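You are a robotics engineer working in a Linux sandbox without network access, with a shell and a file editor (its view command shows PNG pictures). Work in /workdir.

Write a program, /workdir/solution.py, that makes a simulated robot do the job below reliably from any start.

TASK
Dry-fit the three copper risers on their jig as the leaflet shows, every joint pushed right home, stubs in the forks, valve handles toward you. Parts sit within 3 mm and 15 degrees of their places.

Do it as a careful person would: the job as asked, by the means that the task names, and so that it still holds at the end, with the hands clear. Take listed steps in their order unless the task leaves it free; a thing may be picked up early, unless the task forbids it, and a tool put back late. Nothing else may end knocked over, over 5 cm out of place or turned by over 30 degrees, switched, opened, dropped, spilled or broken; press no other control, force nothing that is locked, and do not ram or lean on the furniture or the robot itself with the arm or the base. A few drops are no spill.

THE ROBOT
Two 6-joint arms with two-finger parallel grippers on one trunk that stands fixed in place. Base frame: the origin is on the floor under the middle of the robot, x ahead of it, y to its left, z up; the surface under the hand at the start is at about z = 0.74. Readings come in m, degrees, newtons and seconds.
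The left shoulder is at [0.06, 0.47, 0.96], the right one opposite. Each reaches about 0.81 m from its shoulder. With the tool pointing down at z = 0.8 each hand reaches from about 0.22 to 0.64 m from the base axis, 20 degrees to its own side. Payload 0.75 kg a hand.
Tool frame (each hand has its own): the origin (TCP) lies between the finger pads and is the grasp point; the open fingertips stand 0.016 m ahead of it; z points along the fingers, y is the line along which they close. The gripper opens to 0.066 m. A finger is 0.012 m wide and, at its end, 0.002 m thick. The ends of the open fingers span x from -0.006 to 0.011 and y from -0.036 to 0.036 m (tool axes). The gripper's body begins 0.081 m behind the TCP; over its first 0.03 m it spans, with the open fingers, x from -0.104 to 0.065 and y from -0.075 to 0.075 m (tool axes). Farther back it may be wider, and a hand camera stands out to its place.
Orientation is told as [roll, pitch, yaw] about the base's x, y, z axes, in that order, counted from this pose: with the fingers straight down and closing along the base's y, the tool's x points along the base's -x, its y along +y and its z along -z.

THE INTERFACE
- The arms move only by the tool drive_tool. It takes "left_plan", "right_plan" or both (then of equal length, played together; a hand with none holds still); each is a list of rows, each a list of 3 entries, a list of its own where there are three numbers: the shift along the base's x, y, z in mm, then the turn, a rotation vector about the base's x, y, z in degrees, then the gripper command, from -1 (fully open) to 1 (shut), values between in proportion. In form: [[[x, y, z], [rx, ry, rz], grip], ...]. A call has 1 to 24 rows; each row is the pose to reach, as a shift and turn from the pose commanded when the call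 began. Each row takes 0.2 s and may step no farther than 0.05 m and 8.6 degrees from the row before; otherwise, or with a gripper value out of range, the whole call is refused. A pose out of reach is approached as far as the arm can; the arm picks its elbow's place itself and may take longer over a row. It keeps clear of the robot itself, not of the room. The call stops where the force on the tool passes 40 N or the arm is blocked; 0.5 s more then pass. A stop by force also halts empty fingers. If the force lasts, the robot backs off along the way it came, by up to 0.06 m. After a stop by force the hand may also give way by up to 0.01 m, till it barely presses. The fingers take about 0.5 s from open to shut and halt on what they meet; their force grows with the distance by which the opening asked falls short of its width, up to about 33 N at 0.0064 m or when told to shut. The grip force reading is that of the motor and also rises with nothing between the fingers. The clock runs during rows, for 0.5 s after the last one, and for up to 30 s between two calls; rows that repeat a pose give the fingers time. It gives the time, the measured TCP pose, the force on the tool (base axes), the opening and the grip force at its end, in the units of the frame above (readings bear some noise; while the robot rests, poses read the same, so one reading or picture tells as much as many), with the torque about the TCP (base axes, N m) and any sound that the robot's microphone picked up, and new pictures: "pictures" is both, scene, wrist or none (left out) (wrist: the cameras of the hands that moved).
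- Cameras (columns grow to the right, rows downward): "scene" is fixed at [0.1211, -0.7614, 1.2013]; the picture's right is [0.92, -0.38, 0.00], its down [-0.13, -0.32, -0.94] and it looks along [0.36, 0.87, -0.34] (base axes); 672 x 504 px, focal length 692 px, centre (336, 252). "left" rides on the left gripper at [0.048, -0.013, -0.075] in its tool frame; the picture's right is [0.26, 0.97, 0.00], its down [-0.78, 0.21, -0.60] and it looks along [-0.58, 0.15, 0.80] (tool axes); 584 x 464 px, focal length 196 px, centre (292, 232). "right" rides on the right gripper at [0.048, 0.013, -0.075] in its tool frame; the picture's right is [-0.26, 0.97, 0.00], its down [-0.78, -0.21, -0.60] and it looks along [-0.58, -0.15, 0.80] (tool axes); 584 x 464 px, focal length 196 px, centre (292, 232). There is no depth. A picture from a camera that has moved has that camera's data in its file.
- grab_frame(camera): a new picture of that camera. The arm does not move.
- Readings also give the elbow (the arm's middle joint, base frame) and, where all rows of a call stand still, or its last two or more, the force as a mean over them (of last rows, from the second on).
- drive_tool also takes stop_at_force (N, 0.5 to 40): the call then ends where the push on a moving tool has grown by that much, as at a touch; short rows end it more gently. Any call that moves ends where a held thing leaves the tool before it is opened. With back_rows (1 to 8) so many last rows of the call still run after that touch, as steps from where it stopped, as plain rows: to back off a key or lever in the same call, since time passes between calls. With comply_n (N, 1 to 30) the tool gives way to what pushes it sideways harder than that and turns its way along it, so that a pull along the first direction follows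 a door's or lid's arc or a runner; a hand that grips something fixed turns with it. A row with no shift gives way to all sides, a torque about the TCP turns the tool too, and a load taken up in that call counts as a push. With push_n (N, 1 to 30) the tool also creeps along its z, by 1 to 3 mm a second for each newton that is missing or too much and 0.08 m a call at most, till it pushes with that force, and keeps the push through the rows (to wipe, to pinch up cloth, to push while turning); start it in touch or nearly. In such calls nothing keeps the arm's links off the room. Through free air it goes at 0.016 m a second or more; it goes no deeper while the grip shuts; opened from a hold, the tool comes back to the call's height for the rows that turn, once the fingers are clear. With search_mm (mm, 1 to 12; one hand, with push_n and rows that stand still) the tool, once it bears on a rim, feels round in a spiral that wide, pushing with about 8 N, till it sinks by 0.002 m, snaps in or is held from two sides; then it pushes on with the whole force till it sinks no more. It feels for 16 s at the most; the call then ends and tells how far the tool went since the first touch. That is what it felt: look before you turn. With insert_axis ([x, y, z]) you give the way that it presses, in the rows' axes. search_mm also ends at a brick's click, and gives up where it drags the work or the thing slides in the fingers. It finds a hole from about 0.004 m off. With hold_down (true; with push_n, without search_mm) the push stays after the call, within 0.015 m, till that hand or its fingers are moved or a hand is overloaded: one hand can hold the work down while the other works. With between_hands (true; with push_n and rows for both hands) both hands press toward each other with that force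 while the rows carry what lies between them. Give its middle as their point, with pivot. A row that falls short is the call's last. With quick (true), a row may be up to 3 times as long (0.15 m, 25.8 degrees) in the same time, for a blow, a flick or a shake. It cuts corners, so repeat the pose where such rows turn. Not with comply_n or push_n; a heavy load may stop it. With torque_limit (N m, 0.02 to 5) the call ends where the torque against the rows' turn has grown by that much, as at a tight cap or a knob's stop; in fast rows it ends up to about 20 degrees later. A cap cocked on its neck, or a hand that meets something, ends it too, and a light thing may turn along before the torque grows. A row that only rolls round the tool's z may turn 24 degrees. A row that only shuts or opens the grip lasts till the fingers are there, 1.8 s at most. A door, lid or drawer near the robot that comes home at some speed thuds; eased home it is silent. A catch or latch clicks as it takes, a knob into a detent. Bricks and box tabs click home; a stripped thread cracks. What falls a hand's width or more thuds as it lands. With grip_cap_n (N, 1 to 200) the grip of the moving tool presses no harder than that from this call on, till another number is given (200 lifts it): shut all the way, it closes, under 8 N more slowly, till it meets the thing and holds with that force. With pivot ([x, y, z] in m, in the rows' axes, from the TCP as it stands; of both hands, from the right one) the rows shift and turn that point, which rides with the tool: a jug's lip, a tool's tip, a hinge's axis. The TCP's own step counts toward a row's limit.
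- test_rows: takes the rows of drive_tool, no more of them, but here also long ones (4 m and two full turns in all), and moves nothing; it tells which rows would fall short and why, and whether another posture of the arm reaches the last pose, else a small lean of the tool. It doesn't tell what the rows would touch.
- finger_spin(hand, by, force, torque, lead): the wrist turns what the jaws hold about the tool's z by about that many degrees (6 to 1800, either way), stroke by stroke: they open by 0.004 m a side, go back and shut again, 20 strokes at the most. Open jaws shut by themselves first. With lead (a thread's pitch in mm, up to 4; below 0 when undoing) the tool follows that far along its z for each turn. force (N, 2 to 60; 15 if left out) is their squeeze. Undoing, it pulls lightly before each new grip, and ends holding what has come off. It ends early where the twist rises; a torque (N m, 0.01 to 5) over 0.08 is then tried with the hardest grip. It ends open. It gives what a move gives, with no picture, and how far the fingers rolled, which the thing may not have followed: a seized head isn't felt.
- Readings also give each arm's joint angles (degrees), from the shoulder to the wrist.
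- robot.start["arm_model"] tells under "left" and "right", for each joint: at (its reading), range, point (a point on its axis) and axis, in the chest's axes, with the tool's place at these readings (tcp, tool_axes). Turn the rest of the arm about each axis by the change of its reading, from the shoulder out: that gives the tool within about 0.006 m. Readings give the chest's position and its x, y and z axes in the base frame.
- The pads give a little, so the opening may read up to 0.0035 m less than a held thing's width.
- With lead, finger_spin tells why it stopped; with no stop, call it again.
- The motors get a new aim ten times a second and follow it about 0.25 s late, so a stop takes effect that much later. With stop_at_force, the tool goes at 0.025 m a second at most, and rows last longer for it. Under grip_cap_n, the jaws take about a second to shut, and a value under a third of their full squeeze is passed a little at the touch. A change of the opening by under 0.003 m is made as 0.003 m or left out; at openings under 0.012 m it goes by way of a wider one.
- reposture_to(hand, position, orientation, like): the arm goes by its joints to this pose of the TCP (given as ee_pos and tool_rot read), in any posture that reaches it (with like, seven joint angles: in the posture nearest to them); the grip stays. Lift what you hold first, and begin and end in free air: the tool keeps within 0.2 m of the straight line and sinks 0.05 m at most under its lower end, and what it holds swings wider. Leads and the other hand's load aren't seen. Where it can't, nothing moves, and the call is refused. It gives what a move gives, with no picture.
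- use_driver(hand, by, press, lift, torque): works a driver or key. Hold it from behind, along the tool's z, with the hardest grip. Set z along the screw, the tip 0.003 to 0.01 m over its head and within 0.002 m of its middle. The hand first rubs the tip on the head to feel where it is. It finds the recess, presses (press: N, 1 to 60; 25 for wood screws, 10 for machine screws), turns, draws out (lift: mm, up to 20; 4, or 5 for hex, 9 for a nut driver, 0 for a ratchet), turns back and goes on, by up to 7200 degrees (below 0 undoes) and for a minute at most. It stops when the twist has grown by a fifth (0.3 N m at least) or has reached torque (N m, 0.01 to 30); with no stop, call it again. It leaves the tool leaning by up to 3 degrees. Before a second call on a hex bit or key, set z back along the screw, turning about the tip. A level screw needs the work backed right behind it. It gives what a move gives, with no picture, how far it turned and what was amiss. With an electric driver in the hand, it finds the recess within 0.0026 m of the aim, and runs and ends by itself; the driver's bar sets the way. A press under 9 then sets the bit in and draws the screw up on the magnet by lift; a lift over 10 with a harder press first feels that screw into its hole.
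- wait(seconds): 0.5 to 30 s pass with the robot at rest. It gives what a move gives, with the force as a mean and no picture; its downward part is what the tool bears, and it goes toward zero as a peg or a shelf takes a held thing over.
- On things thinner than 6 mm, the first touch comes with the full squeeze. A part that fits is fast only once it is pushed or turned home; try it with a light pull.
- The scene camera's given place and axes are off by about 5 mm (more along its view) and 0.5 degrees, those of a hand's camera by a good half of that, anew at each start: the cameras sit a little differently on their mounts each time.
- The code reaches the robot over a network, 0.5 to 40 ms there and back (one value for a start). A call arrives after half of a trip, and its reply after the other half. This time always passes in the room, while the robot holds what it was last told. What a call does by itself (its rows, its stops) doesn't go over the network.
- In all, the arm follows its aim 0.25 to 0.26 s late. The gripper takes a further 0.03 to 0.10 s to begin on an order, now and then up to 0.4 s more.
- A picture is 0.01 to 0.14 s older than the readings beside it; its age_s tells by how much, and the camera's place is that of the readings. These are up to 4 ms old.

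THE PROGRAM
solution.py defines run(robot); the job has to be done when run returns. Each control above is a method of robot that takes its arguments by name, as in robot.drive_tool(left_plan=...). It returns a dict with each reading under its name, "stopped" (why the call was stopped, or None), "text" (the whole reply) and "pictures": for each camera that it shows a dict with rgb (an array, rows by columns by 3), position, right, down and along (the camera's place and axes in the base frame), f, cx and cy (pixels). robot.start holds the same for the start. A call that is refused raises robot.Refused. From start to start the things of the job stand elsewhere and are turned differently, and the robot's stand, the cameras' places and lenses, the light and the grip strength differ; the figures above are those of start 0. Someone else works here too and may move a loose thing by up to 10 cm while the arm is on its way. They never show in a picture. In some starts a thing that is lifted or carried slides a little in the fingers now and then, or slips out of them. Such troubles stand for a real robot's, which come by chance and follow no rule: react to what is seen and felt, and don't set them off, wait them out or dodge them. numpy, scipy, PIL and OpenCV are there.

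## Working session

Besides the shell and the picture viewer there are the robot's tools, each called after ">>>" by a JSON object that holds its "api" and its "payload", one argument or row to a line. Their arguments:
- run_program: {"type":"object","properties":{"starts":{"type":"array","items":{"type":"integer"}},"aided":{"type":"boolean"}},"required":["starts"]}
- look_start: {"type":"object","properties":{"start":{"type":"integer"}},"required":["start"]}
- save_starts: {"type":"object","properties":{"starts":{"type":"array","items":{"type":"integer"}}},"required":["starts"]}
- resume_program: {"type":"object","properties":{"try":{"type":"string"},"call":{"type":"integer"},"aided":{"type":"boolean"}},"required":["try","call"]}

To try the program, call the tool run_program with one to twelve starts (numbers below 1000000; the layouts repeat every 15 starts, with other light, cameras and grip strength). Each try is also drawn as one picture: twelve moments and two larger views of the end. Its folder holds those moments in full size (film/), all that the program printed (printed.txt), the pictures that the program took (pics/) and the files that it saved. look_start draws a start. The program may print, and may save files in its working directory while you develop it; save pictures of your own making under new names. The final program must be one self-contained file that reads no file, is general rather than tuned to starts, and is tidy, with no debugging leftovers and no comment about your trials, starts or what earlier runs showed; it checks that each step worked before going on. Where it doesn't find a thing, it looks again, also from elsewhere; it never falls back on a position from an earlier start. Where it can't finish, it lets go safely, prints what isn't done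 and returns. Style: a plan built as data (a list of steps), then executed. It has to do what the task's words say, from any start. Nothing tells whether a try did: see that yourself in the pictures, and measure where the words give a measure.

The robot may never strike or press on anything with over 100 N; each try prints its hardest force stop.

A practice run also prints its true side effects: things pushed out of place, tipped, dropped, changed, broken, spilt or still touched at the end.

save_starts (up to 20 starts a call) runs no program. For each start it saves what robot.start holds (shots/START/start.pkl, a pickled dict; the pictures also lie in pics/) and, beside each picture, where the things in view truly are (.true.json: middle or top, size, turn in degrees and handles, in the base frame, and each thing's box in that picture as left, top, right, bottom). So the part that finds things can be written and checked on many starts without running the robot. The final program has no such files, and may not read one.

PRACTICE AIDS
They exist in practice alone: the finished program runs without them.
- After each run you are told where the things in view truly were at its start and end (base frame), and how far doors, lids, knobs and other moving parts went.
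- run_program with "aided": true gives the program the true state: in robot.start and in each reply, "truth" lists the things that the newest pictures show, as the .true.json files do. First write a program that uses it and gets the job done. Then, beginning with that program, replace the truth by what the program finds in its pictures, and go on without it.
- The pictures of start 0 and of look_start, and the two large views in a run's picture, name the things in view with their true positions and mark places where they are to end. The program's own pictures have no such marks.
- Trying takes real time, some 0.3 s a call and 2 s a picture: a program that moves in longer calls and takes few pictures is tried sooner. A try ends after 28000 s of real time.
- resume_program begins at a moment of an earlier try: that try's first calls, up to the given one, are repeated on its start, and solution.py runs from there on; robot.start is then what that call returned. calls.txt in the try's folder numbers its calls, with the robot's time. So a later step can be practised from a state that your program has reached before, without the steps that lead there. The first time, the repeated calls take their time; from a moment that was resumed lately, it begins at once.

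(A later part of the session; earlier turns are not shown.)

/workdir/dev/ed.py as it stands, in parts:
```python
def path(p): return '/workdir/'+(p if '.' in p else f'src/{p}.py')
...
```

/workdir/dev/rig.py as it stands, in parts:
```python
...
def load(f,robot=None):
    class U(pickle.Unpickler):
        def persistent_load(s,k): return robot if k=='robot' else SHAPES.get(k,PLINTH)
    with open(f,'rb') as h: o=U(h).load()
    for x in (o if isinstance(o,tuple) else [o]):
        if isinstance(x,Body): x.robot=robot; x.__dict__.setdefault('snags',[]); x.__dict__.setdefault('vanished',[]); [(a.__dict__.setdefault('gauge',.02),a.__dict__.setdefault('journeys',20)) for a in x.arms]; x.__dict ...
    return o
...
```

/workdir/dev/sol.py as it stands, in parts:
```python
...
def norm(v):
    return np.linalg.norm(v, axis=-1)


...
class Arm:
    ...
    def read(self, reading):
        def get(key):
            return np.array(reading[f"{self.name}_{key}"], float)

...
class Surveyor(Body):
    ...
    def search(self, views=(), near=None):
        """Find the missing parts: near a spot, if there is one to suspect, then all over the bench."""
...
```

```bash
cd /workdir && python3 tmp/fin.py 044_start27 044_start29 044_start36 044_start37 044_start41 045_start45 045_start46 045_start47 045_start53 048_start64 048_start70 048_start73; grep -n "arrester" runs/050_start78/exp.txt | grep "==\|take"; awk '/take arrester/{c++} c>=1' runs/050_start78/exp.txt | tail -75 | cut -c1-330 | grep -v "hover\|push to" | sed 's/medi([^)]*)//; s/long([^)]*)//'
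```

```text
044_start27 1052 16 worst 2.8 R-long(2,0,0)=2.3 R-cap(2,1,-1)=2.8 H-arrester(0,-2,0)=2.0
044_start29 859 16 worst 2.2 H-long(-2,0,0)=2.2 R-cap(1,1,-1)=2.0 H-cap(-2,0,0)=2.1
044_start36 1043 16 worst 3.3 H-long(-3,0,0)=3.2 H-cap(-3,1,0)=3.3
044_start37 917 16 worst 2.6 R-cap(1,2,-1)=2.6
044_start41 1104 16 worst 4.1 C-cap(-4,0,0)=4.1 H-cap(-2,1,0)=2.3
045_start45 949 16 worst 2.8 R-long(2,-1,0)=2.5 R-cap(2,-1,-1)=2.8
045_start46 861 16 worst 2.6 R-cap(1,2,-1)=2.6
045_start47 1136 16 worst 2.0 R-cap(1,-1,-1)=2.0
045_start53 962 16 worst 2.3 R-long(2,0,0)=2.3
048_start64 1223 16 worst 2.5 R-cap(1,1,-1)=2.0 R-long(2,1,0)=2.5
048_start70 884 16 worst 2.3 R-cap(0,1,-2)=2.3
048_start73 1090 16 worst 2.6 H-cap(-2,0,0)=2.1 R-cap(1,1,-2)=2.6
334:[709 1957s] take arrester@[-186, 324] L c3.1 hold[0, 0, 33] d2 az81/t60/r0 > az-30/t60/r-0
351:[741 2052s] == mount cold arrester -> [] clock 1467 cpu 171 mem 471
352:[741 2052s] take arrester@[79, 178] L c3.1 hold[0, 0, 33] d2 az1/t50/r0 > az-54/t50/r-0
367:[772 2138s] == mount hot arrester -> [] clock 1525 cpu 177 mem 471
373:[796 2209s] == review cold arrester -> [] clock 1600 cpu 184 mem 471
376:[813 2259s] == review hot arrester -> ['refit'] clock 1655 cpu 188 mem 471
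385:[837 2329s] == refit hot arrester -> ['review'] clock 1700 cpu 191 mem 471
387:[845 2357s] == review hot arrester -> [] clock 1727 cpu 193 mem 471
[709 1957s] take arrester@[-186, 324] L c3.1 hold[0, 0, 33] d2 az81/t60/r0 > az-30/t60/r-0
[713 1971s]   sight True 0.62 [-0.5  1.7 -2.3] [ 0.  0. -0.] [356.4 277.4 777. ] arre(624,127,780 t0 y161)
[716 1978s]   width 0.0246
[719 1994s]   watch d97 axis74 own82
[721 1997s]   meas [ 1.  -1.1 30.5] tilt 1 0.76 0.61 bias [-0.3 -0.5 -0.9] slip [-0.5 -0.1 -0.5] [-0. -1.  0.] blue[-0.2 0.7 -0.7|0 -2 1]  tee(537,-50,845 t180 y90)  cap(444,-49,845 t90 y90) shor(545,-50,879 t1 y-42)
[725 2006s]   meas [ 0.  -0.  15.4] tilt 1 0.73 0.65 bias [-0.2 -0.5 -1.1] slip [-0.6  0.  -0.2] [-0. -2.  0.] blue[-0.1 0.7 -0.5|0 -1 1]  tee(537,-50,845 t180 y90)  cap(444,-49,845 t90 y90) shor(545,-50,879 t1 y-42)
[730 2020s]   meas [ 0.3 -0.1  7.1] tilt 0 0.72 0.65 bias [-0.7 -0.4 -1. ] slip [-0.3 -0.1 -0.4] [-0. -2.  0.] blue[-0.6 0.3 -0.6|0 -2 1]  tee(537,-50,845 t180 y90)  cap(444,-49,845 t90 y90) shor(545,-50,879 t1 y-42)
[734 2040s]      lay [0.2 0.3 0.3]
[736 2042s]   meas [ 0.3 -0.1  0.5] tilt 1 0.72 0.62 bias [-0.5 -0.3 -0.9] slip [-0.3 -0.3 -0.2] [ 0. -3.  0.] blue[0.1 -0.1 -0.5|0 -1 1]  tee(537,-50,845 t180 y89)  cap(444,-49,845 t90 y90) shor(545,-50,879 t0 y-42)
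[741 2052s]   fault None 0.70 0.62 blue[0.4 0.8 -0.5|0 -1 1] arre[-0.8 1.0 0.4|-0 -1 -0] rel 0.7  tee(537,-50,845 t180 y89)  cap(444,-49,845 t90 y90) shor(545,-50,879 t0 y-42)
[741 2052s] == mount cold arrester -> [] clock 1467 cpu 171 mem 471
[741 2052s] take arrester@[79, 178] L c3.1 hold[0, 0, 33] d2 az1/t50/r0 > az-54/t50/r-0
[745 2066s]   sight True 0.66 [ 0.4  0.5 -1. ] [-0. -0. -0.] [622.8 131.5 776.4] arre(624,127,780 t0 y161)
[749 2075s]   width 0.0244
[752 2095s]   watch d127 axis68 own78
[754 2098s]   meas [ 0.4  3.  29.4] tilt 2 0.64 0.63 bias [-0.8 -0.4 -0.8] slip [ 1.4  1.  -2. ] [-1.  0.  2.] red [-0.6 0.5 -0.8|-1 -2 -1]  tee(537,30,845 t0 y-91) cap(444,31,845 t90 y90)  shor(544,30,879 t1 y42) red (532,30,914 t2 y-92) arre(543,32,994 t2 y111)
[758 2105s]   meas [ 0.2  0.3 15.3] tilt 0 0.67 0.64 bias [-0.8 -0.3 -1. ] slip [ 1.6  1.  -1.9] [-1. -0.  2.] red [-0.6 0.5 -0.8|-0 -2 -1]  tee(537,30,845 t0 y-91) cap(444,31,845 t90 y90)  shor(544,30,879 t1 y42) red (532,30,914 t2 y-92) arre(543,30,980 t1 y112)
[761 2111s]   meas [ 0.5 -0.6  7.2] tilt 0 0.67 0.64 bias [-0.9 -0.2 -1. ] slip [ 1.7  0.9 -1.7] [-1. -1.  2.] red [-0.8 0.8 -0.9|-0 -3 -1]  tee(537,30,845 t0 y-91) cap(444,31,845 t90 y90)  shor(544,30,879 t1 y42) red (532,30,914 t2 y-92) arre(543,29,973 t2 y111)
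[765 2128s]      lay [0.  0.  0.1]
[767 2130s]   meas [-0.9  0.6  1.4] tilt 1 0.67 0.58 bias [-0.9 -0.3 -0.8] slip [ 1.6  1.3 -2.8] [-2. -0.  2.] red [1.0 0.5 -0.7|0 -0 -1]  tee(537,30,845 t0 y-91) cap(444,31,845 t90 y90)  shor(545,30,879 t0 y43) red (534,30,914 t1 y-91) arre(544,29,966 t2 y113)
[772 2138s]   fault None 0.66 0.55 red [-0.0 0.5 -0.7|-0 -2 -0] arre[-1.5 0.6 0.6|-1 -2 0] rel 0.9  tee(537,30,845 t0 y-91) cap(444,31,845 t90 y90)  shor(545,30,879 t1 y42) red (533,30,914 t2 y-91) arre(542,30,966 t2 y113)
[772 2138s] == mount hot arrester -> [] clock 1525 cpu 177 mem 471
[780 2162s]   fault None 0.62 0.65 shor[-0.2 0.7 -0.4|-1 2 -0] blue[0.1 0.2 -0.8|1 -1 1] rel -0.2  tee(537,-50,845 t180 y89)  cap(444,-49,845 t90 y90) shor(545,-50,879 t0 y-42)
[780 2163s] == review cold blue valve -> [] clock 1551 cpu 180 mem 471
[787 2184s]   fault None 0.64 0.73 shor[-0.1 -0.4 -0.4|-1 -0 -0] red [-0.9 -0.4 -0.5|0 -2 -0] rel 0.2  tee(537,30,845 t0 y-91) cap(444,31,845 t90 y90)  shor(545,30,879 t1 y42) red (533,30,914 t2 y-91) arre(542,30,966 t2 y113)
[787 2184s] == review hot red valve -> [] clock 1574 cpu 182 mem 471
[796 2208s]   fault None 0.64 0.54 blue[-0.1 0.3 -1.1|0 -1 1] arre[0.0 0.1 0.0|-1 -1 -0] rel 0.9  tee(537,-50,845 t180 y89)  cap(444,-49,845 t90 y90) shor(545,-50,879 t0 y-42)
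[796 2209s] == review cold arrester -> [] clock 1600 cpu 184 mem 471
[805 2236s]   fault amiss 0.69 0.57 red [-0.4 -0.2 -1.1|0 -2 -1] arre[-2.5 -0.6 0.5|0 -3 0] rel 1.2  tee(537,30,845 t0 y-91) cap(444,31,845 t90 y90)  shor(545,30,879 t1 y42) red (533,30,914 t2 y-91) arre(542,30,966 t2 y113)
[813 2259s]   fault amiss 0.68 0.52 red [-0.6 -0.3 -0.9|-0 -2 -1] arre[-2.6 -0.6 0.9|1 -2 0] rel 1.5  tee(537,30,845 t0 y-91) cap(444,31,845 t90 y90)  shor(545,30,879 t1 y42) red (533,30,914 t2 y-91) arre(542,30,966 t2 y113)
[813 2259s] == review hot arrester -> ['refit'] clock 1655 cpu 188 mem 471
[824 2294s]   watch d123 axis66 own90
[826 2297s]   meas [-1.5  1.5  2.2] tilt 1 0.71 0.55 bias [-0.9 -0.5 -0.5] slip [ 1.9 -0.8 -2.3] [-1.  2. -1.] red [0.4 0.7 -0.8|0 -2 -0]  tee(537,30,845 t0 y-91) cap(444,31,845 t90 y90)  shor(545,30,879 t0 y43) red (533,30,914 t2 y-91) arre(543,30,967 t2 y113)
[829 2312s]      lay [0.2 0.7 0.2]
[831 2314s]   meas [-1.1  1.   0.3] tilt 1 0.72 0.54 bias [-0.8 -0.5 -0.6] slip [ 2.5 -0.7 -2.9] [-0.  4. -1.] red [1.3 0.4 -0.6|0 -1 -0]  tee(537,30,845 t0 y-91) cap(444,32,845 t90 y89)  shor(545,30,879 t0 y42) red (534,30,914 t0 y-91) arre(545,29,966 t1 y113)
[832 2320s]      lay [-0.   0.3 -0. ]
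[837 2328s]   fault None 0.70 0.51 red [0.3 0.8 -1.2|0 -2 0] arre[-1.7 0.4 0.2|-1 -3 0] rel 1.0  tee(537,30,845 t0 y-91) cap(443,31,845 t90 y90)  shor(545,30,879 t1 y42) red (533,30,914 t2 y-91) arre(542,30,966 t2 y113)
[837 2329s] == refit hot arrester -> ['review'] clock 1700 cpu 191 mem 471
[845 2357s]   fault None 0.69 0.48 red [-0.6 -0.4 -1.3|0 -2 -0] arre[-1.7 -0.6 0.3|-1 -1 -0] rel 1.3  tee(537,30,845 t0 y-91) cap(443,31,845 t90 y90)  shor(545,30,879 t1 y42) red (533,30,914 t2 y-91) arre(542,30,966 t2 y113)
[845 2357s] == review hot arrester -> [] clock 1727 cpu 193 mem 471
[855 2383s]   fault None 0.58 0.55 long[-0.5 0.3 -0.8|-0 1 -2] cap[0.4 1.6 -0.9|-0 -2 -1] rel -0.9  tee(537,-50,845 t180 y89)  cap(444,-49,845 t90 y90) shor(545,-50,879 t0 y-42)
[855 2384s] == review cold cap -> [] clock 1754 cpu 195 mem 471
[863 2406s]   fault None 0.69 0.55 long[-1.3 0.4 -0.3|-0 0 -1] cap[-0.6 1.1 -0.3|-0 1 -1] rel -0.7  tee(537,30,845 t0 y-91) cap(443,31,845 t90 y90)  shor(545,30,879 t1 y42) red (533,30,914 t2 y-91) arre(542,30,966 t2 y113)
[863 2406s] == review hot cap -> [] clock 1778 cpu 196 mem 471
[872 2432s]   fault None 0.68 0.57 long[0.7 0.4 0.2|0 -1 -1] cap[1.7 0.8 -0.5|0 -2 -1] rel -1.0  elbo(537,-130,836 t90 y90) cap(442,-130,844 t91 y89) 
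[872 2433s] == review return cap -> [] clock 1804 cpu 198 mem 471
[872 2433s] RECOVER None None
[872 2433s] == recovered, missing [] clock 1804 cpu 198 mem 471
[873 2437s] UNDONE []
```

```bash
cd /workdir && for r in 044_start27 044_start29 044_start36 044_start37 044_start41 045_start45 045_start46 045_start47 045_start53 048_start64 048_start70 048_start73 049_start63 050_start78 050_start82 050_start84 050_start86; do echo "$r $(grep -o 'survey jig \[ *[0-9.]*' runs/$r/exp.txt | cut -c13-)"; grep -B1 "== review.*arrester\|== refit.*arrester" runs/$r/exp.txt | grep fault | sed 's/medi([^)]*)//; s/long([^)]*)//; s/cap([^)]*)//; s/^\[[0-9]* [0-9]*s\] *fault//' | cut -c1-220; done
```

```text
044_start27 596.3
 amiss 0.71 0.53 blue[-0.7 1.7 -1.4|-1 -2 -1] arre[-1.5 1.9 0.4|-1 -4 -1] rel 1.4  tee(587,0,845 t180 y89)   shor(595,0,879 t1 y4)
 None 0.75 0.53 blue[-0.5 0.6 -0.7|-1 -1 1] arre[-1.5 1.5 0.6|-1 0 1] rel 1.0  tee(587,0,845 t180 y90)   shor(595,1,879 t1 y6)
 amiss 0.67 0.49 blue[-0.3 0.9 -0.9|-0 -2 2] arre[-1.7 1.4 -0.2|-0 -1 2] rel 0.5  tee(587,0,845 t180 y90)   shor(595,1,879 t1 y6)
 None 0.72 0.53 blue[0.7 -0.5 -0.7|0 -1 3] arre[-0.0 -0.1 0.4|-0 -1 -0] rel 0.9  tee(587,0,845 t180 y89)   shor(595,0,879 t0 y5)
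 None 0.71 0.59 blue[-0.0 -1.2 -0.8|0 -1 2] arre[-0.8 -0.8 0.3|1 -0 -0] rel 1.0  tee(587,0,845 t180 y89)   shor(595,0,879 t0 y5)
 None 0.73 0.50 red [0.8 -0.2 -0.1|0 -1 0] arre[-0.3 -0.5 0.8|0 -2 0] rel 0.8  tee(587,80,845 t0 y-91)   shor(595,79,879 t0 y-84) red (584,79,914 t1 y-90) arre(595,78,966 t1 y-60)
044_start29 592.67
 None 0.68 0.53 blue[-0.2 1.1 -0.0|0 -1 -0] arre[-0.4 1.0 1.0|-0 -1 0] rel 0.8  tee(587,0,845 t180 y89)   shor(595,0,879 t0 y107)
 None 0.66 0.55 red [-0.1 0.6 -0.1|-0 -1 -1] arre[-0.4 0.6 1.1|0 -1 0] rel 1.0  tee(587,80,845 t0 y-90)   shor(595,80,879 t0 y31) red (584,80,914 t1 y-90) arre(594,80,966 t1 y161)
044_start36 544.99
 None 0.60 0.48 red [-0.1 0.1 -1.0|0 -1 1] arre[-0.4 0.1 0.4|0 -1 1] rel 1.2  tee(537,80,845 t0 y-90)   shor(545,80,879 t0 y-151) red (533,80,914 t1 y-89) arre(544,79,966 t1 y-17)
 None 0.60 0.49 blue[-0.4 1.6 -1.4|-0 -1 -0] arre[-0.9 1.5 -0.2|-0 -1 -0] rel 1.1  tee(537,0,845 t180 y89)   shor(544,0,879 t0 y-81)
 None 0.61 0.49 red [-0.4 -0.7 -0.6|0 -1 1] arre[-1.3 -0.7 0.7|0 -0 1] rel 1.0  tee(537,80,845 t0 y-90)   shor(545,80,879 t0 y-151) red (533,80,914 t1 y-89) arre(544,79,966 t1 y-17)
044_start37 547.54
 None 0.73 0.60 blue[-0.3 0.8 0.1|-0 -1 -1] arre[-0.4 0.6 1.1|-0 0 -0] rel 0.9  tee(537,0,845 t180 y90)   shor(545,0,879 t0 y70) arre(545,0,966 t0 y4)
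 None 0.71 0.54 red [-0.0 0.3 -0.2|0 -1 0] arre[-0.7 0.5 0.8|0 -1 0] rel 0.9  tee(537,80,845 t0 y-90)   shor(545,80,879 t0 y-51) red (533,80,914 t1 y-90)
044_start41  597.53
 None 0.71 0.52 blue[0.1 0.5 -0.4|-0 -1 -2] arre[-0.8 0.6 0.4|-1 -1 -2] rel 0.7  tee(587,-100,845 t0 y-90)   shor(595,-100,879 t0 y-4)
 None 0.77 0.58 red [-0.1 0.8 0.0|-0 -1 -1] arre[-0.9 0.6 1.1|1 -1 -0] rel 0.9  tee(587,-20,845 t180 y90)   shor(595,-20,879 t0 y154) red (584,-19,914 t0 y-91) arre(594,-19,966 t1 y-78)
045_start45 549.01
 None 0.71 0.54 blue[0.2 0.6 -0.5|0 -0 0] arre[0.3 0.5 0.4|-1 -1 0] rel 0.8  tee(537,0,845 t0 y-90)   shor(545,0,879 t0 y121)
 None 0.74 0.59 red [-0.4 0.4 -0.0|0 -0 -1] arre[-1.0 0.5 0.9|0 -0 0] rel 0.8  tee(537,80,845 t180 y90)   shor(545,80,879 t0 y-7) red (534,80,914 t0 y-91) arre(544,80,966 t0 y-119)
045_start46 543.44
 None 0.74 0.54 blue[-0.1 -0.2 0.2|-0 -0 -0] arre[-1.1 -0.4 0.7|0 -1 -0] rel 0.5  tee(537,100,845 t0 y-91)   shor(545,100,879 t0 y153) arre(544,100,966 t0 y168)
 None 0.71 0.52 red [-0.3 -0.1 -0.5|0 -1 1] arre[-0.6 -0.2 0.5|-0 -1 1] rel 0.8  tee(537,180,845 t0 y-90)   shor(545,180,879 t0 y-161) red (534,180,914 t1 y-90)
045_start47 599.32
 None 0.66 0.49 blue[-0.1 0.7 -0.0|0 -1 -2] arre[-0.3 0.1 0.6|-0 -1 -2] rel 0.5  tee(587,100,845 t180 y89)   shor(595,100,879 t0 y-39) arre(594,100,966 t0 y-79)
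 None 0.72 0.57 red [0.0 0.4 -0.4|0 -1 -1] arre[-0.6 0.3 1.1|0 -1 -0] rel 1.3  tee(587,180,845 t0 y-91)   shor(595,180,879 t0 y3) red (584,180,914 t1 y-91)
 amiss 0.66 0.56 red [2.2 0.4 -0.6|-0 -1 -1] arre[1.9 0.6 1.1|1 -1 0] rel 1.5   tee(588,180,845 t1 y-91)  shor(596,180,879 t1 y4) red (585,180,914 t0 y-91)
 None 0.73 0.52 red [0.3 1.2 -0.9|-1 -1 -5] arre[-0.5 1.0 -0.4|-1 -1 -4] rel 0.3  tee(587,180,845 t0 y-90)   shor(595,180,879 t0 y4) red (583,181,914 t1 y-94)
 None 0.74 0.59 red [-0.2 1.8 -0.4|-1 -1 -4] arre[-0.8 1.6 0.8|-1 -1 0] rel 0.9  tee(587,180,845 t0 y-90)   shor(595,180,879 t0 y4) red (583,181,914 t1 y-94)
045_start53 542.68
 None 0.70 0.60 blue[-0.6 0.6 0.1|-0 -1 0] arre[-0.6 0.7 0.7|-1 -1 0] rel 0.5  tee(537,0,845 t0 y-90)   shor(545,0,879 t0 y162)
 None 0.68 0.55 red [0.1 -0.5 -0.2|0 -1 2] arre[-0.0 0.6 0.5|-0 -1 0] rel 0.5  tee(537,80,845 t0 y-90)   shor(545,80,879 t0 y-76) red (534,79,914 t1 y-88) arre(544,80,966 t1 y-168)
048_start64 603.49
 None 0.77 0.61 blue[-0.2 -0.1 -0.5|0 -1 1] arre[-0.8 0.2 0.8|-0 -1 0] rel 1.2  tee(587,0,845 t0 y-90)   shor(595,0,879 t0 y-18) arre(594,0,966 t1 y-117)
 None 0.76 0.59 red [0.3 -0.7 -0.4|1 -0 -1] arre[0.3 -0.9 0.5|-0 -1 0] rel 0.9  tee(587,80,845 t180 y89)  shor(595,80,879 t0 y-24) red (584,80,914 t1 y-90)
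048_start70 541.26
 None 0.70 0.45 blue[0.3 0.4 -0.9|0 -1 -0] arre[-0.2 0.4 0.1|1 0 -0] rel 0.9  tee(537,0,845 t180 y89)   shor(545,0,879 t0 y-101)
 None 0.72 0.60 red [0.4 -0.7 -0.6|-0 -1 -1] arre[0.6 -1.3 0.8|-1 0 0] rel 1.4  tee(537,80,845 t0 y-91)   shor(545,80,879 t0 y-50) red (534,80,914 t0 y-91) arre(544,80,966 t0 y-38)
 None 0.76 0.59 red [-0.1 0.7 -0.4|0 -1 -2] arre[-0.4 0.4 0.9|0 -1 0] rel 1.1  tee(537,80,845 t0 y-91)   shor(545,80,879 t0 y-50) red (534,80,914 t0 y-91) arre(544,80,966 t0 y-38)
048_start73 594.04
 None 0.68 0.52 blue[1.3 -0.5 -0.7|-0 -1 1] arre[1.3 -0.2 1.1|-0 -1 0] rel 1.7  tee(587,0,845 t180 y90)   shor(595,0,879 t0 y-108)
 None 0.65 0.51 red [0.2 -0.7 -0.3|0 -1 -0] arre[-0.8 -1.4 0.3|-0 -1 -0] rel 0.5  tee(587,80,845 t0 y-90)   shor(595,80,879 t0 y63) red (584,80,914 t1 y-90) arre(594,80,966 t1 y57)
049_start63 
 None 0.72 0.59 blue[0.1 1.0 -0.2|0 -0 0] arre[-1.0 1.4 1.1|0 0 0] rel 1.2  tee(537,-50,845 t180 y90)   shor(545,-50,879 t0 y-41)
 None 0.77 0.62 red [-0.1 -0.3 -0.7|0 -1 0] arre[-1.3 -0.7 0.6|1 -2 0] rel 1.1  tee(537,30,845 t0 y-90)   shor(545,30,879 t0 y43) red (533,30,914 t1 y-90) arre(544,30,966 t1 y118)
050_start78 544.25
 None 0.64 0.54 blue[-0.1 0.3 -1.1|0 -1 1] arre[0.0 0.1 0.0|-1 -1 -0] rel 0.9  tee(537,-50,845 t180 y89)   shor(545,-50,879 t0 y-42)
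 amiss 0.68 0.52 red [-0.6 -0.3 -0.9|-0 -2 -1] arre[-2.6 -0.6 0.9|1 -2 0] rel 1.5  tee(537,30,845 t0 y-91)   shor(545,30,879 t1 y42) red (533,30,914 t2 y-91) arre(542,30,966 t2 y113)
 None 0.70 0.51 red [0.3 0.8 -1.2|0 -2 0] arre[-1.7 0.4 0.2|-1 -3 0] rel 1.0  tee(537,30,845 t0 y-91)   shor(545,30,879 t1 y42) red (533,30,914 t2 y-91) arre(542,30,966 t2 y113)
 None 0.69 0.48 red [-0.6 -0.4 -1.3|0 -2 -0] arre[-1.7 -0.6 0.3|-1 -1 -0] rel 1.3  tee(537,30,845 t0 y-91)   shor(545,30,879 t1 y42) red (533,30,914 t2 y-91) arre(542,30,966 t2 y113)
050_start82 547.18
 None 0.66 0.47 blue[-0.2 0.2 -0.6|-0 -1 -1] arre[-1.0 -0.5 0.3|0 0 0] rel 0.7  tee(537,0,845 t180 y90)   shor(545,0,879 t0 y77)
 None 0.67 0.60 red [0.6 0.1 -0.8|-1 -0 -0] arre[-0.1 0.5 0.7|0 1 -0] rel 1.4  tee(537,80,845 t0 y-91)   shor(545,80,879 t0 y-41) red (534,80,914 t0 y-90) arre(545,79,966 t0 y135)
050_start84 645.36
 None 0.64 0.48 red [-0.2 -1.4 -0.9|0 -2 -0] arre[-1.6 -1.3 0.7|-1 -2 -0] rel 1.2  tee(637,30,845 t180 y89)   shor(645,30,879 t0 y-54) red (633,30,914 t1 y-91)
 None 0.58 0.48 blue[-0.1 -0.5 -0.9|-0 -1 -1] arre[-0.9 -0.3 0.7|-0 -1 -1] rel 1.4  tee(637,-50,845 t0 y-90)   shor(645,-50,879 t0 y-20) arre(644,-50,966 t1 y-96)
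 None 0.63 0.40 red [0.7 -0.1 -0.2|0 -1 -2] arre[-0.3 -0.2 1.4|0 -1 -1] rel 1.4  tee(637,30,845 t180 y89)   shor(645,30,879 t0 y-54) red (633,30,914 t1 y-91)
050_start86  595.7
 amiss 0.64 0.57 blue[-0.4 1.1 -0.6|-0 -1 -1] arre[-1.4 1.2 1.5|-0 -1 -0] rel 1.8  tee(587,-100,845 t0 y-90)   shor(595,-100,879 t1 y-2)
 None 0.72 0.53 blue[0.4 0.3 -0.2|-0 -1 0] arre[-0.3 0.8 1.2|-1 -1 -0] rel 1.2  tee(587,-100,845 t0 y-89)   shor(595,-99,879 t0 y-1)
 None 0.70 0.54 blue[-0.2 0.6 0.3|-1 -1 -1] arre[-0.9 1.2 1.4|-1 -1 -0] rel 1.0  tee(587,-100,845 t0 y-89)   shor(595,-99,879 t0 y-1)
 None 0.67 0.53 red [-0.0 -1.1 -0.7|-0 -1 -1] arre[-1.3 -1.1 1.0|-1 -1 -0] rel 1.6  tee(587,-20,845 t180 y91)   shor(595,-20,879 t0 y156) red (583,-20,914 t1 y-90) arre(594,-20,966 t1 y-71)
```

```bash
cd /workdir && cat > tmp/fin2.py <<'E'
import sys,pickle,re,numpy as np
sys.path.insert(0,'tmp'); from fin import NOM
rows={}
for run in sys.argv[1:]:
    log=pickle.load(open(f'/workdir/runs/{run}/log.pkl','rb')); L=open(f'/workdir/runs/{run}/exp.txt').read().split('\n')
    jig=[float(x) for x in re.search(r'jig \[ *([-\d.]+) +([-\d.]+)',[l for l in L if 'survey jig' in l][0]).groups()]
    x0=round((jig[0]-545)/50)*50+545; y0=round(jig[1]/50)*50
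    T=next(x[2]['truth'] for x in log[::-1] if x[2].get('truth')); s=[]
    for t in T:
        k=next((k for k in NOM if k in t['name']),None)
        c=np.array(t['centre'])*1e3-(x0,y0,0); d=c-np.array(NOM[k]); i=np.linalg.norm(d,axis=1).argmin()
        key=(k,i); rows.setdefault(key,[]).append(d[i])
        if k=='elbow' or i==2: s.append(f"{k[:4]}({d[i][0]:.1f},{d[i][1]:.0f},{d[i][2]:.1f} t{t['tilt']})")
    print(run,*sorted(s))
for k,v in sorted(rows.items()): print(k,len(v),np.mean(v,0).round(1),np.std(v,0).round(1))
E
python3 tmp/fin2.py 044_start27 044_start29 044_start36 044_start37 044_start41 045_start45 045_start46 045_start47 045_start53 048_start64 048_start70 048_start73 050_start78 050_start82 050_start84 050_start86; ls shots | head -3; ls shots/0; python3 -c "
import json;d=json.load(open('start0/pics/000_scene.json'));print(d.keys())"; ls start0/pics
```

```text
044_start27 cap(2.4,1,-1.0 t91) elbo(1.7,0,0.6 t90) long(2.3,0,0.0 t89) medi(1.0,0,0.5 t2)
044_start29 cap(1.4,1,-1.0 t91) elbo(1.7,0,0.6 t91) long(1.3,0,0.0 t89) medi(1.0,0,0.5 t1)
044_start36 cap(1.4,0,-1.0 t92) elbo(1.7,0,0.6 t90) long(1.3,0,0.0 t88) medi(1.0,0,0.5 t1)
044_start37 cap(1.4,2,-1.0 t91) elbo(1.7,0,0.6 t90) long(1.3,1,0.0 t91) medi(1.0,0,0.5 t1)
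044_start41 cap(1.4,0,-1.0 t91) elbo(0.7,1,0.6 t90) long(1.3,0,0.0 t89) medi(1.0,0,0.5 t1)
045_start45 cap(2.4,-1,-1.0 t91) elbo(1.7,0,0.6 t90) long(2.3,-1,0.0 t89) medi(1.0,0,0.5 t2)
045_start46 cap(1.4,2,-1.0 t91) elbo(0.7,0,0.6 t90) long(1.3,1,0.0 t89) medi(1.0,0,0.5 t1)
045_start47 cap(1.4,-1,-1.0 t91) elbo(1.7,0,0.6 t90) long(1.3,-1,0.0 t89) medi(1.0,0,0.5 t1)
045_start53 cap(1.4,0,-1.0 t91) elbo(1.7,0,0.6 t90) long(2.3,0,0.0 t89) medi(1.0,0,0.5 t1)
048_start64 cap(1.4,1,-1.0 t91) elbo(1.7,0,0.6 t90) long(2.3,1,0.0 t91) medi(1.0,0,0.5 t2)
048_start70 cap(0.4,1,-2.0 t92) elbo(0.7,0,0.6 t90) long(1.3,0,0.0 t88) medi(0.0,0,0.5 t1)
048_start73 cap(1.4,1,-2.0 t92) elbo(0.7,0,0.6 t90) long(1.3,1,0.0 t88) medi(0.0,0,0.5 t1)
050_start78 cap(1.4,0,-1.0 t91) elbo(1.7,0,0.6 t90) long(2.3,0,0.0 t89) medi(1.0,0,0.5 t1)
050_start82 cap(1.4,1,-1.0 t91) elbo(1.7,0,0.6 t90) long(1.3,1,0.0 t91) medi(1.0,0,0.5 t1)
050_start84 cap(1.4,1,-2.0 t92) elbo(0.7,0,1.6 t89) long(1.3,1,0.0 t88) medi(1.0,0,0.5 t1)
050_start86 cap(0.4,1,-1.0 t91) elbo(1.7,0,0.6 t90) long(1.3,1,0.0 t91) medi(1.0,0,0.5 t1)
('arrester', np.int64(0)) 11 [-1.  -0.3  0. ] [0.7 0.7 0. ]
('arrester', np.int64(1)) 5 [-0.8  0.   0. ] [0.4 0.  0. ]
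('cap', np.int64(0)) 16 [-1.2  0.3  0. ] [0.8 0.7 0. ]
('cap', np.int64(1)) 16 [-1.   0.4  0. ] [0.9 0.6 0. ]
('cap', np.int64(2)) 16 [ 1.4  0.6 -1.2] [0.5 0.9 0.4]
('elbow', np.int64(0)) 16 [1.4 0.1 0.7] [0.5 0.2 0.2]
('long', np.int64(0)) 16 [-0.8  0.2  0. ] [0.9 0.5 0. ]
('long', np.int64(1)) 16 [-0.7  0.2  0. ] [0.5 0.5 0. ]
('long', np.int64(2)) 16 [1.6 0.3 0. ] [0.5 0.7 0. ]
('medium', np.int64(0)) 16 [0. 0. 0.] [0. 0. 0.]
('medium', np.int64(1)) 16 [0. 0. 0.] [0. 0. 0.]
('medium', np.int64(2)) 16 [0.9 0.  0.5] [0.3 0.  0. ]
('short', np.int64(0)) 16 [ 0.  -0.1 -0.5] [0.  0.2 0. ]
('short', np.int64(1)) 16 [-0.1  0.1 -0.5] [0.2 0.2 0. ]
('tee', np.int64(0)) 16 [0. 0. 0.] [0. 0. 0.]
('tee', np.int64(1)) 16 [0. 0. 0.] [0. 0. 0.]
('valve', np.int64(0)) 16 [-0.4  0.   0. ] [0.5 0.5 0. ]
0
1
10
pics
start.pkl
dict_keys(['position', 'right', 'down', 'along', 'f', 'cx', 'cy', 'age_s'])
000_left.json
000_left.png
000_right.json
000_right.png
000_scene.json
000_scene.png
```

```bash
cd /workdir && cat > tmp/carry.py <<'E'
import pickle,sys,re,numpy as np
tot=[]
for run in sys.argv[1:]:
    L=pickle.load(open(f'runs/{run}/log.pkl','rb')); E=open(f'runs/{run}/exp.txt').read()
    m=re.search(r'survey jig \[ *([-\d.]+) +([-\d.]+)',E); j=np.array([round((float(m[1])-545)/50)*50+545,round(float(m[2])/50)*50,740])
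    last=None; P=[]
    for i,(n,k,r) in enumerate(L):
        if n!='drive_tool': continue
        for side in('left','right'):
            p=k.get(side+'_plan')
            if p and last and p[-1][2]==1 and last[side+'_width']>.004 and last[side+'_grasp_force']>15 and np.linalg.norm(p[-1][0])>50:
                P+=[(np.array(last[side+'_ee_pos'])*1e3-j+np.array(x[0])) for x in p]
        last=r
    P=np.array(P); tot.append(P)
    print(run,len(P),'x<-312',(P[:,0]<-312).mean().round(3),'x<-270',(P[:,0]<-270).mean().round(3),'x<-240',(P[:,0]<-240).mean().round(3),'z pct',np.percentile(P[:,2],(10,50,90,99)).round(),'over jig',((P[:,0]>-80)&(abs(P[:,1])<120)).mean().round(2))
    st=re.findall(r'take (\w+ ?\w*)@\[(-?\d+), (-?\d+)\]',E); print('   takes',len(st),'x<-245:',sum(int(x)<-245 for _,x,y in st))
E
python3 tmp/carry.py 050_start78 050_start82 050_start84 050_start86 048_start70 048_start73 048_start64; cat dev/ghost.py; cat tmp/p2.py; cat dev/rig.py
```

```text
050_start78 491 x<-312 0.0 x<-270 0.01 x<-240 0.055 z pct [ 81. 138. 213. 290.] over jig 0.28
   takes 22 x<-245: 4
050_start82 651 x<-312 0.0 x<-270 0.017 x<-240 0.057 z pct [ 78. 123. 210. 278.] over jig 0.19
   takes 27 x<-245: 2
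050_start84 784 x<-312 0.004 x<-270 0.069 x<-240 0.216 z pct [ 73. 113. 196. 257.] over jig 0.14
   takes 33 x<-245: 7
050_start86 523 x<-312 0.0 x<-270 0.013 x<-240 0.054 z pct [ 89. 147. 238. 277.] over jig 0.33
   takes 29 x<-245: 6
048_start70 624 x<-312 0.0 x<-270 0.002 x<-240 0.022 z pct [ 84. 146. 221. 284.] over jig 0.21
   takes 22 x<-245: 4
048_start73 671 x<-312 0.007 x<-270 0.061 x<-240 0.179 z pct [ 73. 138. 206. 280.] over jig 0.24
   takes 26 x<-245: 7
048_start64 745 x<-312 0.015 x<-270 0.047 x<-240 0.144 z pct [ 75. 129. 214. 286.] over jig 0.24
   takes 28 x<-245: 6
from rig import *
def worldn(n):
    "a planner with the parts found in layout n"
    j0,V,P,T=load(f'/workdir/tmp/sv{n}.pkl'); w=load(f'/workdir/tmp/w{n}.pkl')
    j=Job.__new__(Job); j.arms=w.arms; j.left,j.right=w.arms; j.mounted={}; j.places={}; j.furnish(w.jig.T,P); j.loose=w.parts; j.snags=[]; j.vanished=[]; j.confirmed=[]; j.errand=None
    for a in j.arms: a.bias=np.eye(4); a.grasp=None; a.journeys=9; a.excess=np.zeros(6); a.__dict__.pop('friction',None)
    if n==1:
        k=KINDS['blue valve']; j.loose.append(Thing('blue valve',k,j.bench@frame(turn(2,1.),(-.264,.27,0))@k.rests[0]))
    return j
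def ghostly(j):
    j.rows=0; j.posts=[]
    def move(paths,pace=30*MM,free=True):
        for a,p in paths.items():
            j.rows+=len(a.schedule(np.atleast_2d(p),pace)[0])+2.5
            a.counted=np.atleast_2d(p)[-1]-a.offset; a.aim=a.counted-a.sag(a.counted)
            if a.held: a.held.T=a.pose()@a.grip
    def jaws(a,o): a.opening=o; a.width=o if o else j.w-.002
    grip=j.grip
    def g(arm,part,grasp,tool): j.w=part.shape.grasps.width[grasp]; grip(arm,part,grasp,tool); part.T=arm.pose()@arm.grip
    def join(arm,step,visit,doubt):
        t=time.process_time(); j.watch(arm,step,visit); o=j.other(arm); w=o.camera()[:3,3]-visit.pose[:3,3]; w0=arm.camera()[:3,3]-visit.pose[:3,3]
        print(f'      watch d{norm(w)/MM:.0f} axis{angle_between(w,visit.pose[:3,2])/DEG:.0f} own{angle_between(w,w0)/DEG:.0f} {time.process_time()-t:.1f}s')
        j.slide(arm,shift(visit.way[1])@visit.tool); j.slide(arm,visit.tool); j.posts.append((step,arm.name,arm.q,arm.grip,visit.pose)); print('      q',(arm.q/DEG).round()); return "home"
    j.recover=lambda t:[j.stow(a) for a in j.arms if a.held]; j.move=move; j.ease=lambda a:None; j.push=lambda a,T,*x:j.slide(a,T); j.set_jaws=jaws; j.look=lambda a:None; j.sights=lambda *a:True; j.grip=g; j.join=join; j.fault=lambda *a:None; j.confirmed=[]; j.snags=[]; j.errand=None
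    sol.fit=lambda *a,**k:None
    rt=sol.__dict__.setdefault('route0',sol.route); j.routes=Counter()
    def route(arm,goal,things,berth):
        t=time.process_time(); p=rt(arm,goal,things,berth); j.routes[round(berth/MM),p is not None]+=1; j.routes['t']+=time.process_time()-t; return p
    sol.route=route
    take=j.take
    def tk(part,m): print('    take',told(j,part,m),flush=True); take(part,m)
    j.take=tk
import sys; sys.path.insert(0,'/workdir/dev')
from ghost import *
for n in map(int,sys.argv[1:]):
    j=worldn(n); ghostly(j); print('LAYOUT',n,j.jig.T[:2,3]); t0=t=time.process_time()
    while j.tow(): pass
    j.make_room(); print(f'  room {time.process_time()-t:.1f}s')
    for step in PLAN:
        if step==PLAN[6]: t=time.process_time(); j.make_room(); print(f'  room2 {time.process_time()-t:.1f}s')
        for k in range(3):
            t=time.process_time()
            try: j.mount(step); print('  ',step.riser,step.part,f'{time.process_time()-t:.1f}s',flush=True); break
            except Trouble as e:
                print('  TROUBLE',step,e,traceback.format_exc().count('\n'),[f.name for f in traceback.extract_tb(e.__traceback__)],flush=True)
                dump((j.arms,j.loose,j.mounted),f'/workdir/tmp/tr{n}.pkl')
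                j.snags.append(j.errand)
                for a in j.arms:
                    if a.held: a.held.T=j.bench@shift((-.2,0,0))@a.held.shape.rests[0]; a.held=None
                    a.counted=PARK-a.offset
        else: j.mounted[step.key]=Thing(step.part,KINDS[step.part],j.places[step.key])
    pickle.dump(j.posts,open(f'/workdir/tmp/posts{n}.pkl','wb')); print('DONE',n,f'cpu {time.process_time()-t0:.0f} sim {j.rows*.2:.0f}',dict(j.routes))
import pickle,sys,time,traceback,os
import numpy as np, cv2
import sol
from sol import *
np.set_printoptions(suppress=True,linewidth=220,precision=2)
SHAPES={**KINDS,**{k:v for k,v in vars(sol).items() if isinstance(v,Shape)},**{f'n{i}':v for i,v in enumerate(NEIGHBOURS)},'f0':FINGERS[0],'f1':FINGERS[1]}
NAMES={id(v):k for k,v in SHAPES.items()}
def dump(o,f):
    class P(pickle.Pickler):
        def persistent_id(s,x): return 'robot' if isinstance(x,Spy) else NAMES.get(id(x))
    with open(f,'wb') as h: P(h).dump(o)
def load(f,robot=None):
    class U(pickle.Unpickler):
        def persistent_load(s,k): return robot if k=='robot' else SHAPES.get(k,PLINTH)
    with open(f,'rb') as h: o=U(h).load()
    for x in (o if isinstance(o,tuple) else [o]):
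        if isinstance(x,Body): x.robot=robot; x.__dict__.setdefault('snags',[]); x.__dict__.setdefault('vanished',[]); [(a.__dict__.setdefault('gauge',.02),a.__dict__.setdefault('journeys',20)) for a in x.arms]; x.__dict__.setdefault('errand',None)
    return o
def _state(v): return {k:x for k,x in v.__dict__.items() if k not in('tones','unscreened','colours')}
Thing.landmark=property(lambda t:t.name in('jig','flange'),lambda t,v:None)
View.__getstate__=_state
class Spy:
    "logs every call"
    def __init__(s,robot):
        s.robot=robot; s.Refused=robot.Refused; s.start=robot.start; s.t0=time.time()
        s.n=0; s.last=s.start; s.seen=s.start.get('truth',[]); s.out=open('exp.txt','w'); s.log=[]
    def __getattr__(s,name):
        def call(**k):
            r=getattr(s.robot,name)(**k); s.n+=1; s.seen=r.get('truth') or s.seen
            s.log.append((name,k,{a:b for a,b in r.items() if a!='pictures'}))
            if 'left_ee_pos' in r: s.last=r
            snd=[l for l in r['text'].split('\n') if any(w in l for w in ('sound','click','thud','heard','stopped','reach','left the'))]
            if snd: s.say('   !!',snd)
            return r
        return call
    def say(s,*a): print(f'[{s.n} {time.time()-s.t0:.0f}s]',*a,file=s.out,flush=True)
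    def truth(s,name,p):
        T=[t for t in s.seen if name in t['name']]
        if not T: return None
        t=min(T,key=lambda t:np.linalg.norm(np.array(t['centre'])-p)); return t['centre'],t['tilt'],t['yaw']
    def save(s,o,name): dump(o,f'{name}.pkl'); s.say('checkpoint',name)
    def close(s): pickle.dump(s.log,open('log.pkl','wb')); s.out.close()
def draw(v,things,scale=2,col=(0,255,255)):
    im=cv2.resize(v.rgb[...,::-1],None,fx=scale,fy=scale,interpolation=cv2.INTER_CUBIC)
    for t in things:
        e=(t.landmark or isinstance(t.shape,Kind)) and v.edges(t,things,1,1.5*MM)
        if e:
            for u in ((v.pixels(e[0])+.5)*scale).astype(int): im[u[1],u[0]]=col
    return im
def crop(v,things,P,size=130,scale=4):
    u=np.clip(v.pixels(P).astype(int)-size//2,0,[584-size,464-size])*scale
    return draw(v,things,scale)[u[1]:u[1]+size*scale,u[0]:u[0]+size*scale]
def sheet(ims,cols,out='/workdir/tmp/m.png',scale=1):
    ims=list(ims)
    while len(ims)%cols: ims.append(np.zeros_like(ims[0]))
    cv2.imwrite(out,cv2.resize(np.vstack([np.hstack(ims[i:i+cols]) for i in range(0,len(ims),cols)]),None,fx=scale,fy=scale,interpolation=cv2.INTER_AREA))
def full(v,things,scale=1.3):
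    im=cv2.resize(v.rgb[...,::-1],None,fx=scale,fy=scale,interpolation=cv2.INTER_CUBIC)
    for t in things:
        e=(t.landmark or isinstance(t.shape,Kind)) and v.edges(t,things,1,2.5*MM)
        if e:
            for u in ((v.pixels(e[0])+.5)*scale).astype(int): im[u[1]:u[1]+2,u[0]:u[0]+2]=(255,255,0) if t.landmark else (255,0,255)
    return im
def rel(j,p): return (apply(inv(j.jig.T),p)/MM).round().astype(int).tolist()
def tool(T):
    z=T[:3,2]; az=np.arctan2(z[1],z[0]); tilt=np.arccos(-z[2]); R=leaning(az,tilt,0).T@T[:3,:3]
    return f"az{az/DEG:.0f}/t{tilt/DEG:.0f}/r{np.arctan2(R[1,0],R[0,0])/DEG:.0f}"
def told(j,part,m):
    g=part.shape.grasps[m.grasp]; v=m.visits[-1]
    return f"{part.name}@{rel(j,part.middle)[:2]} {m.arm.name[0].upper()} c{m.cost:.1f} hold{(g.middle/MM).round().astype(int).tolist()} d{norm(g.middle-g.tool[:3,3])/MM:.0f} "+' > '.join(tool(v.tool) for v in m.visits)+(f' STAGE{rel(j,apply(v.pose,part.shape.middle))}' if len(v.way)<=2 else '')+''.join(f' BLOCK {b.name}' for v in m.visits for b in v.blockers)
```

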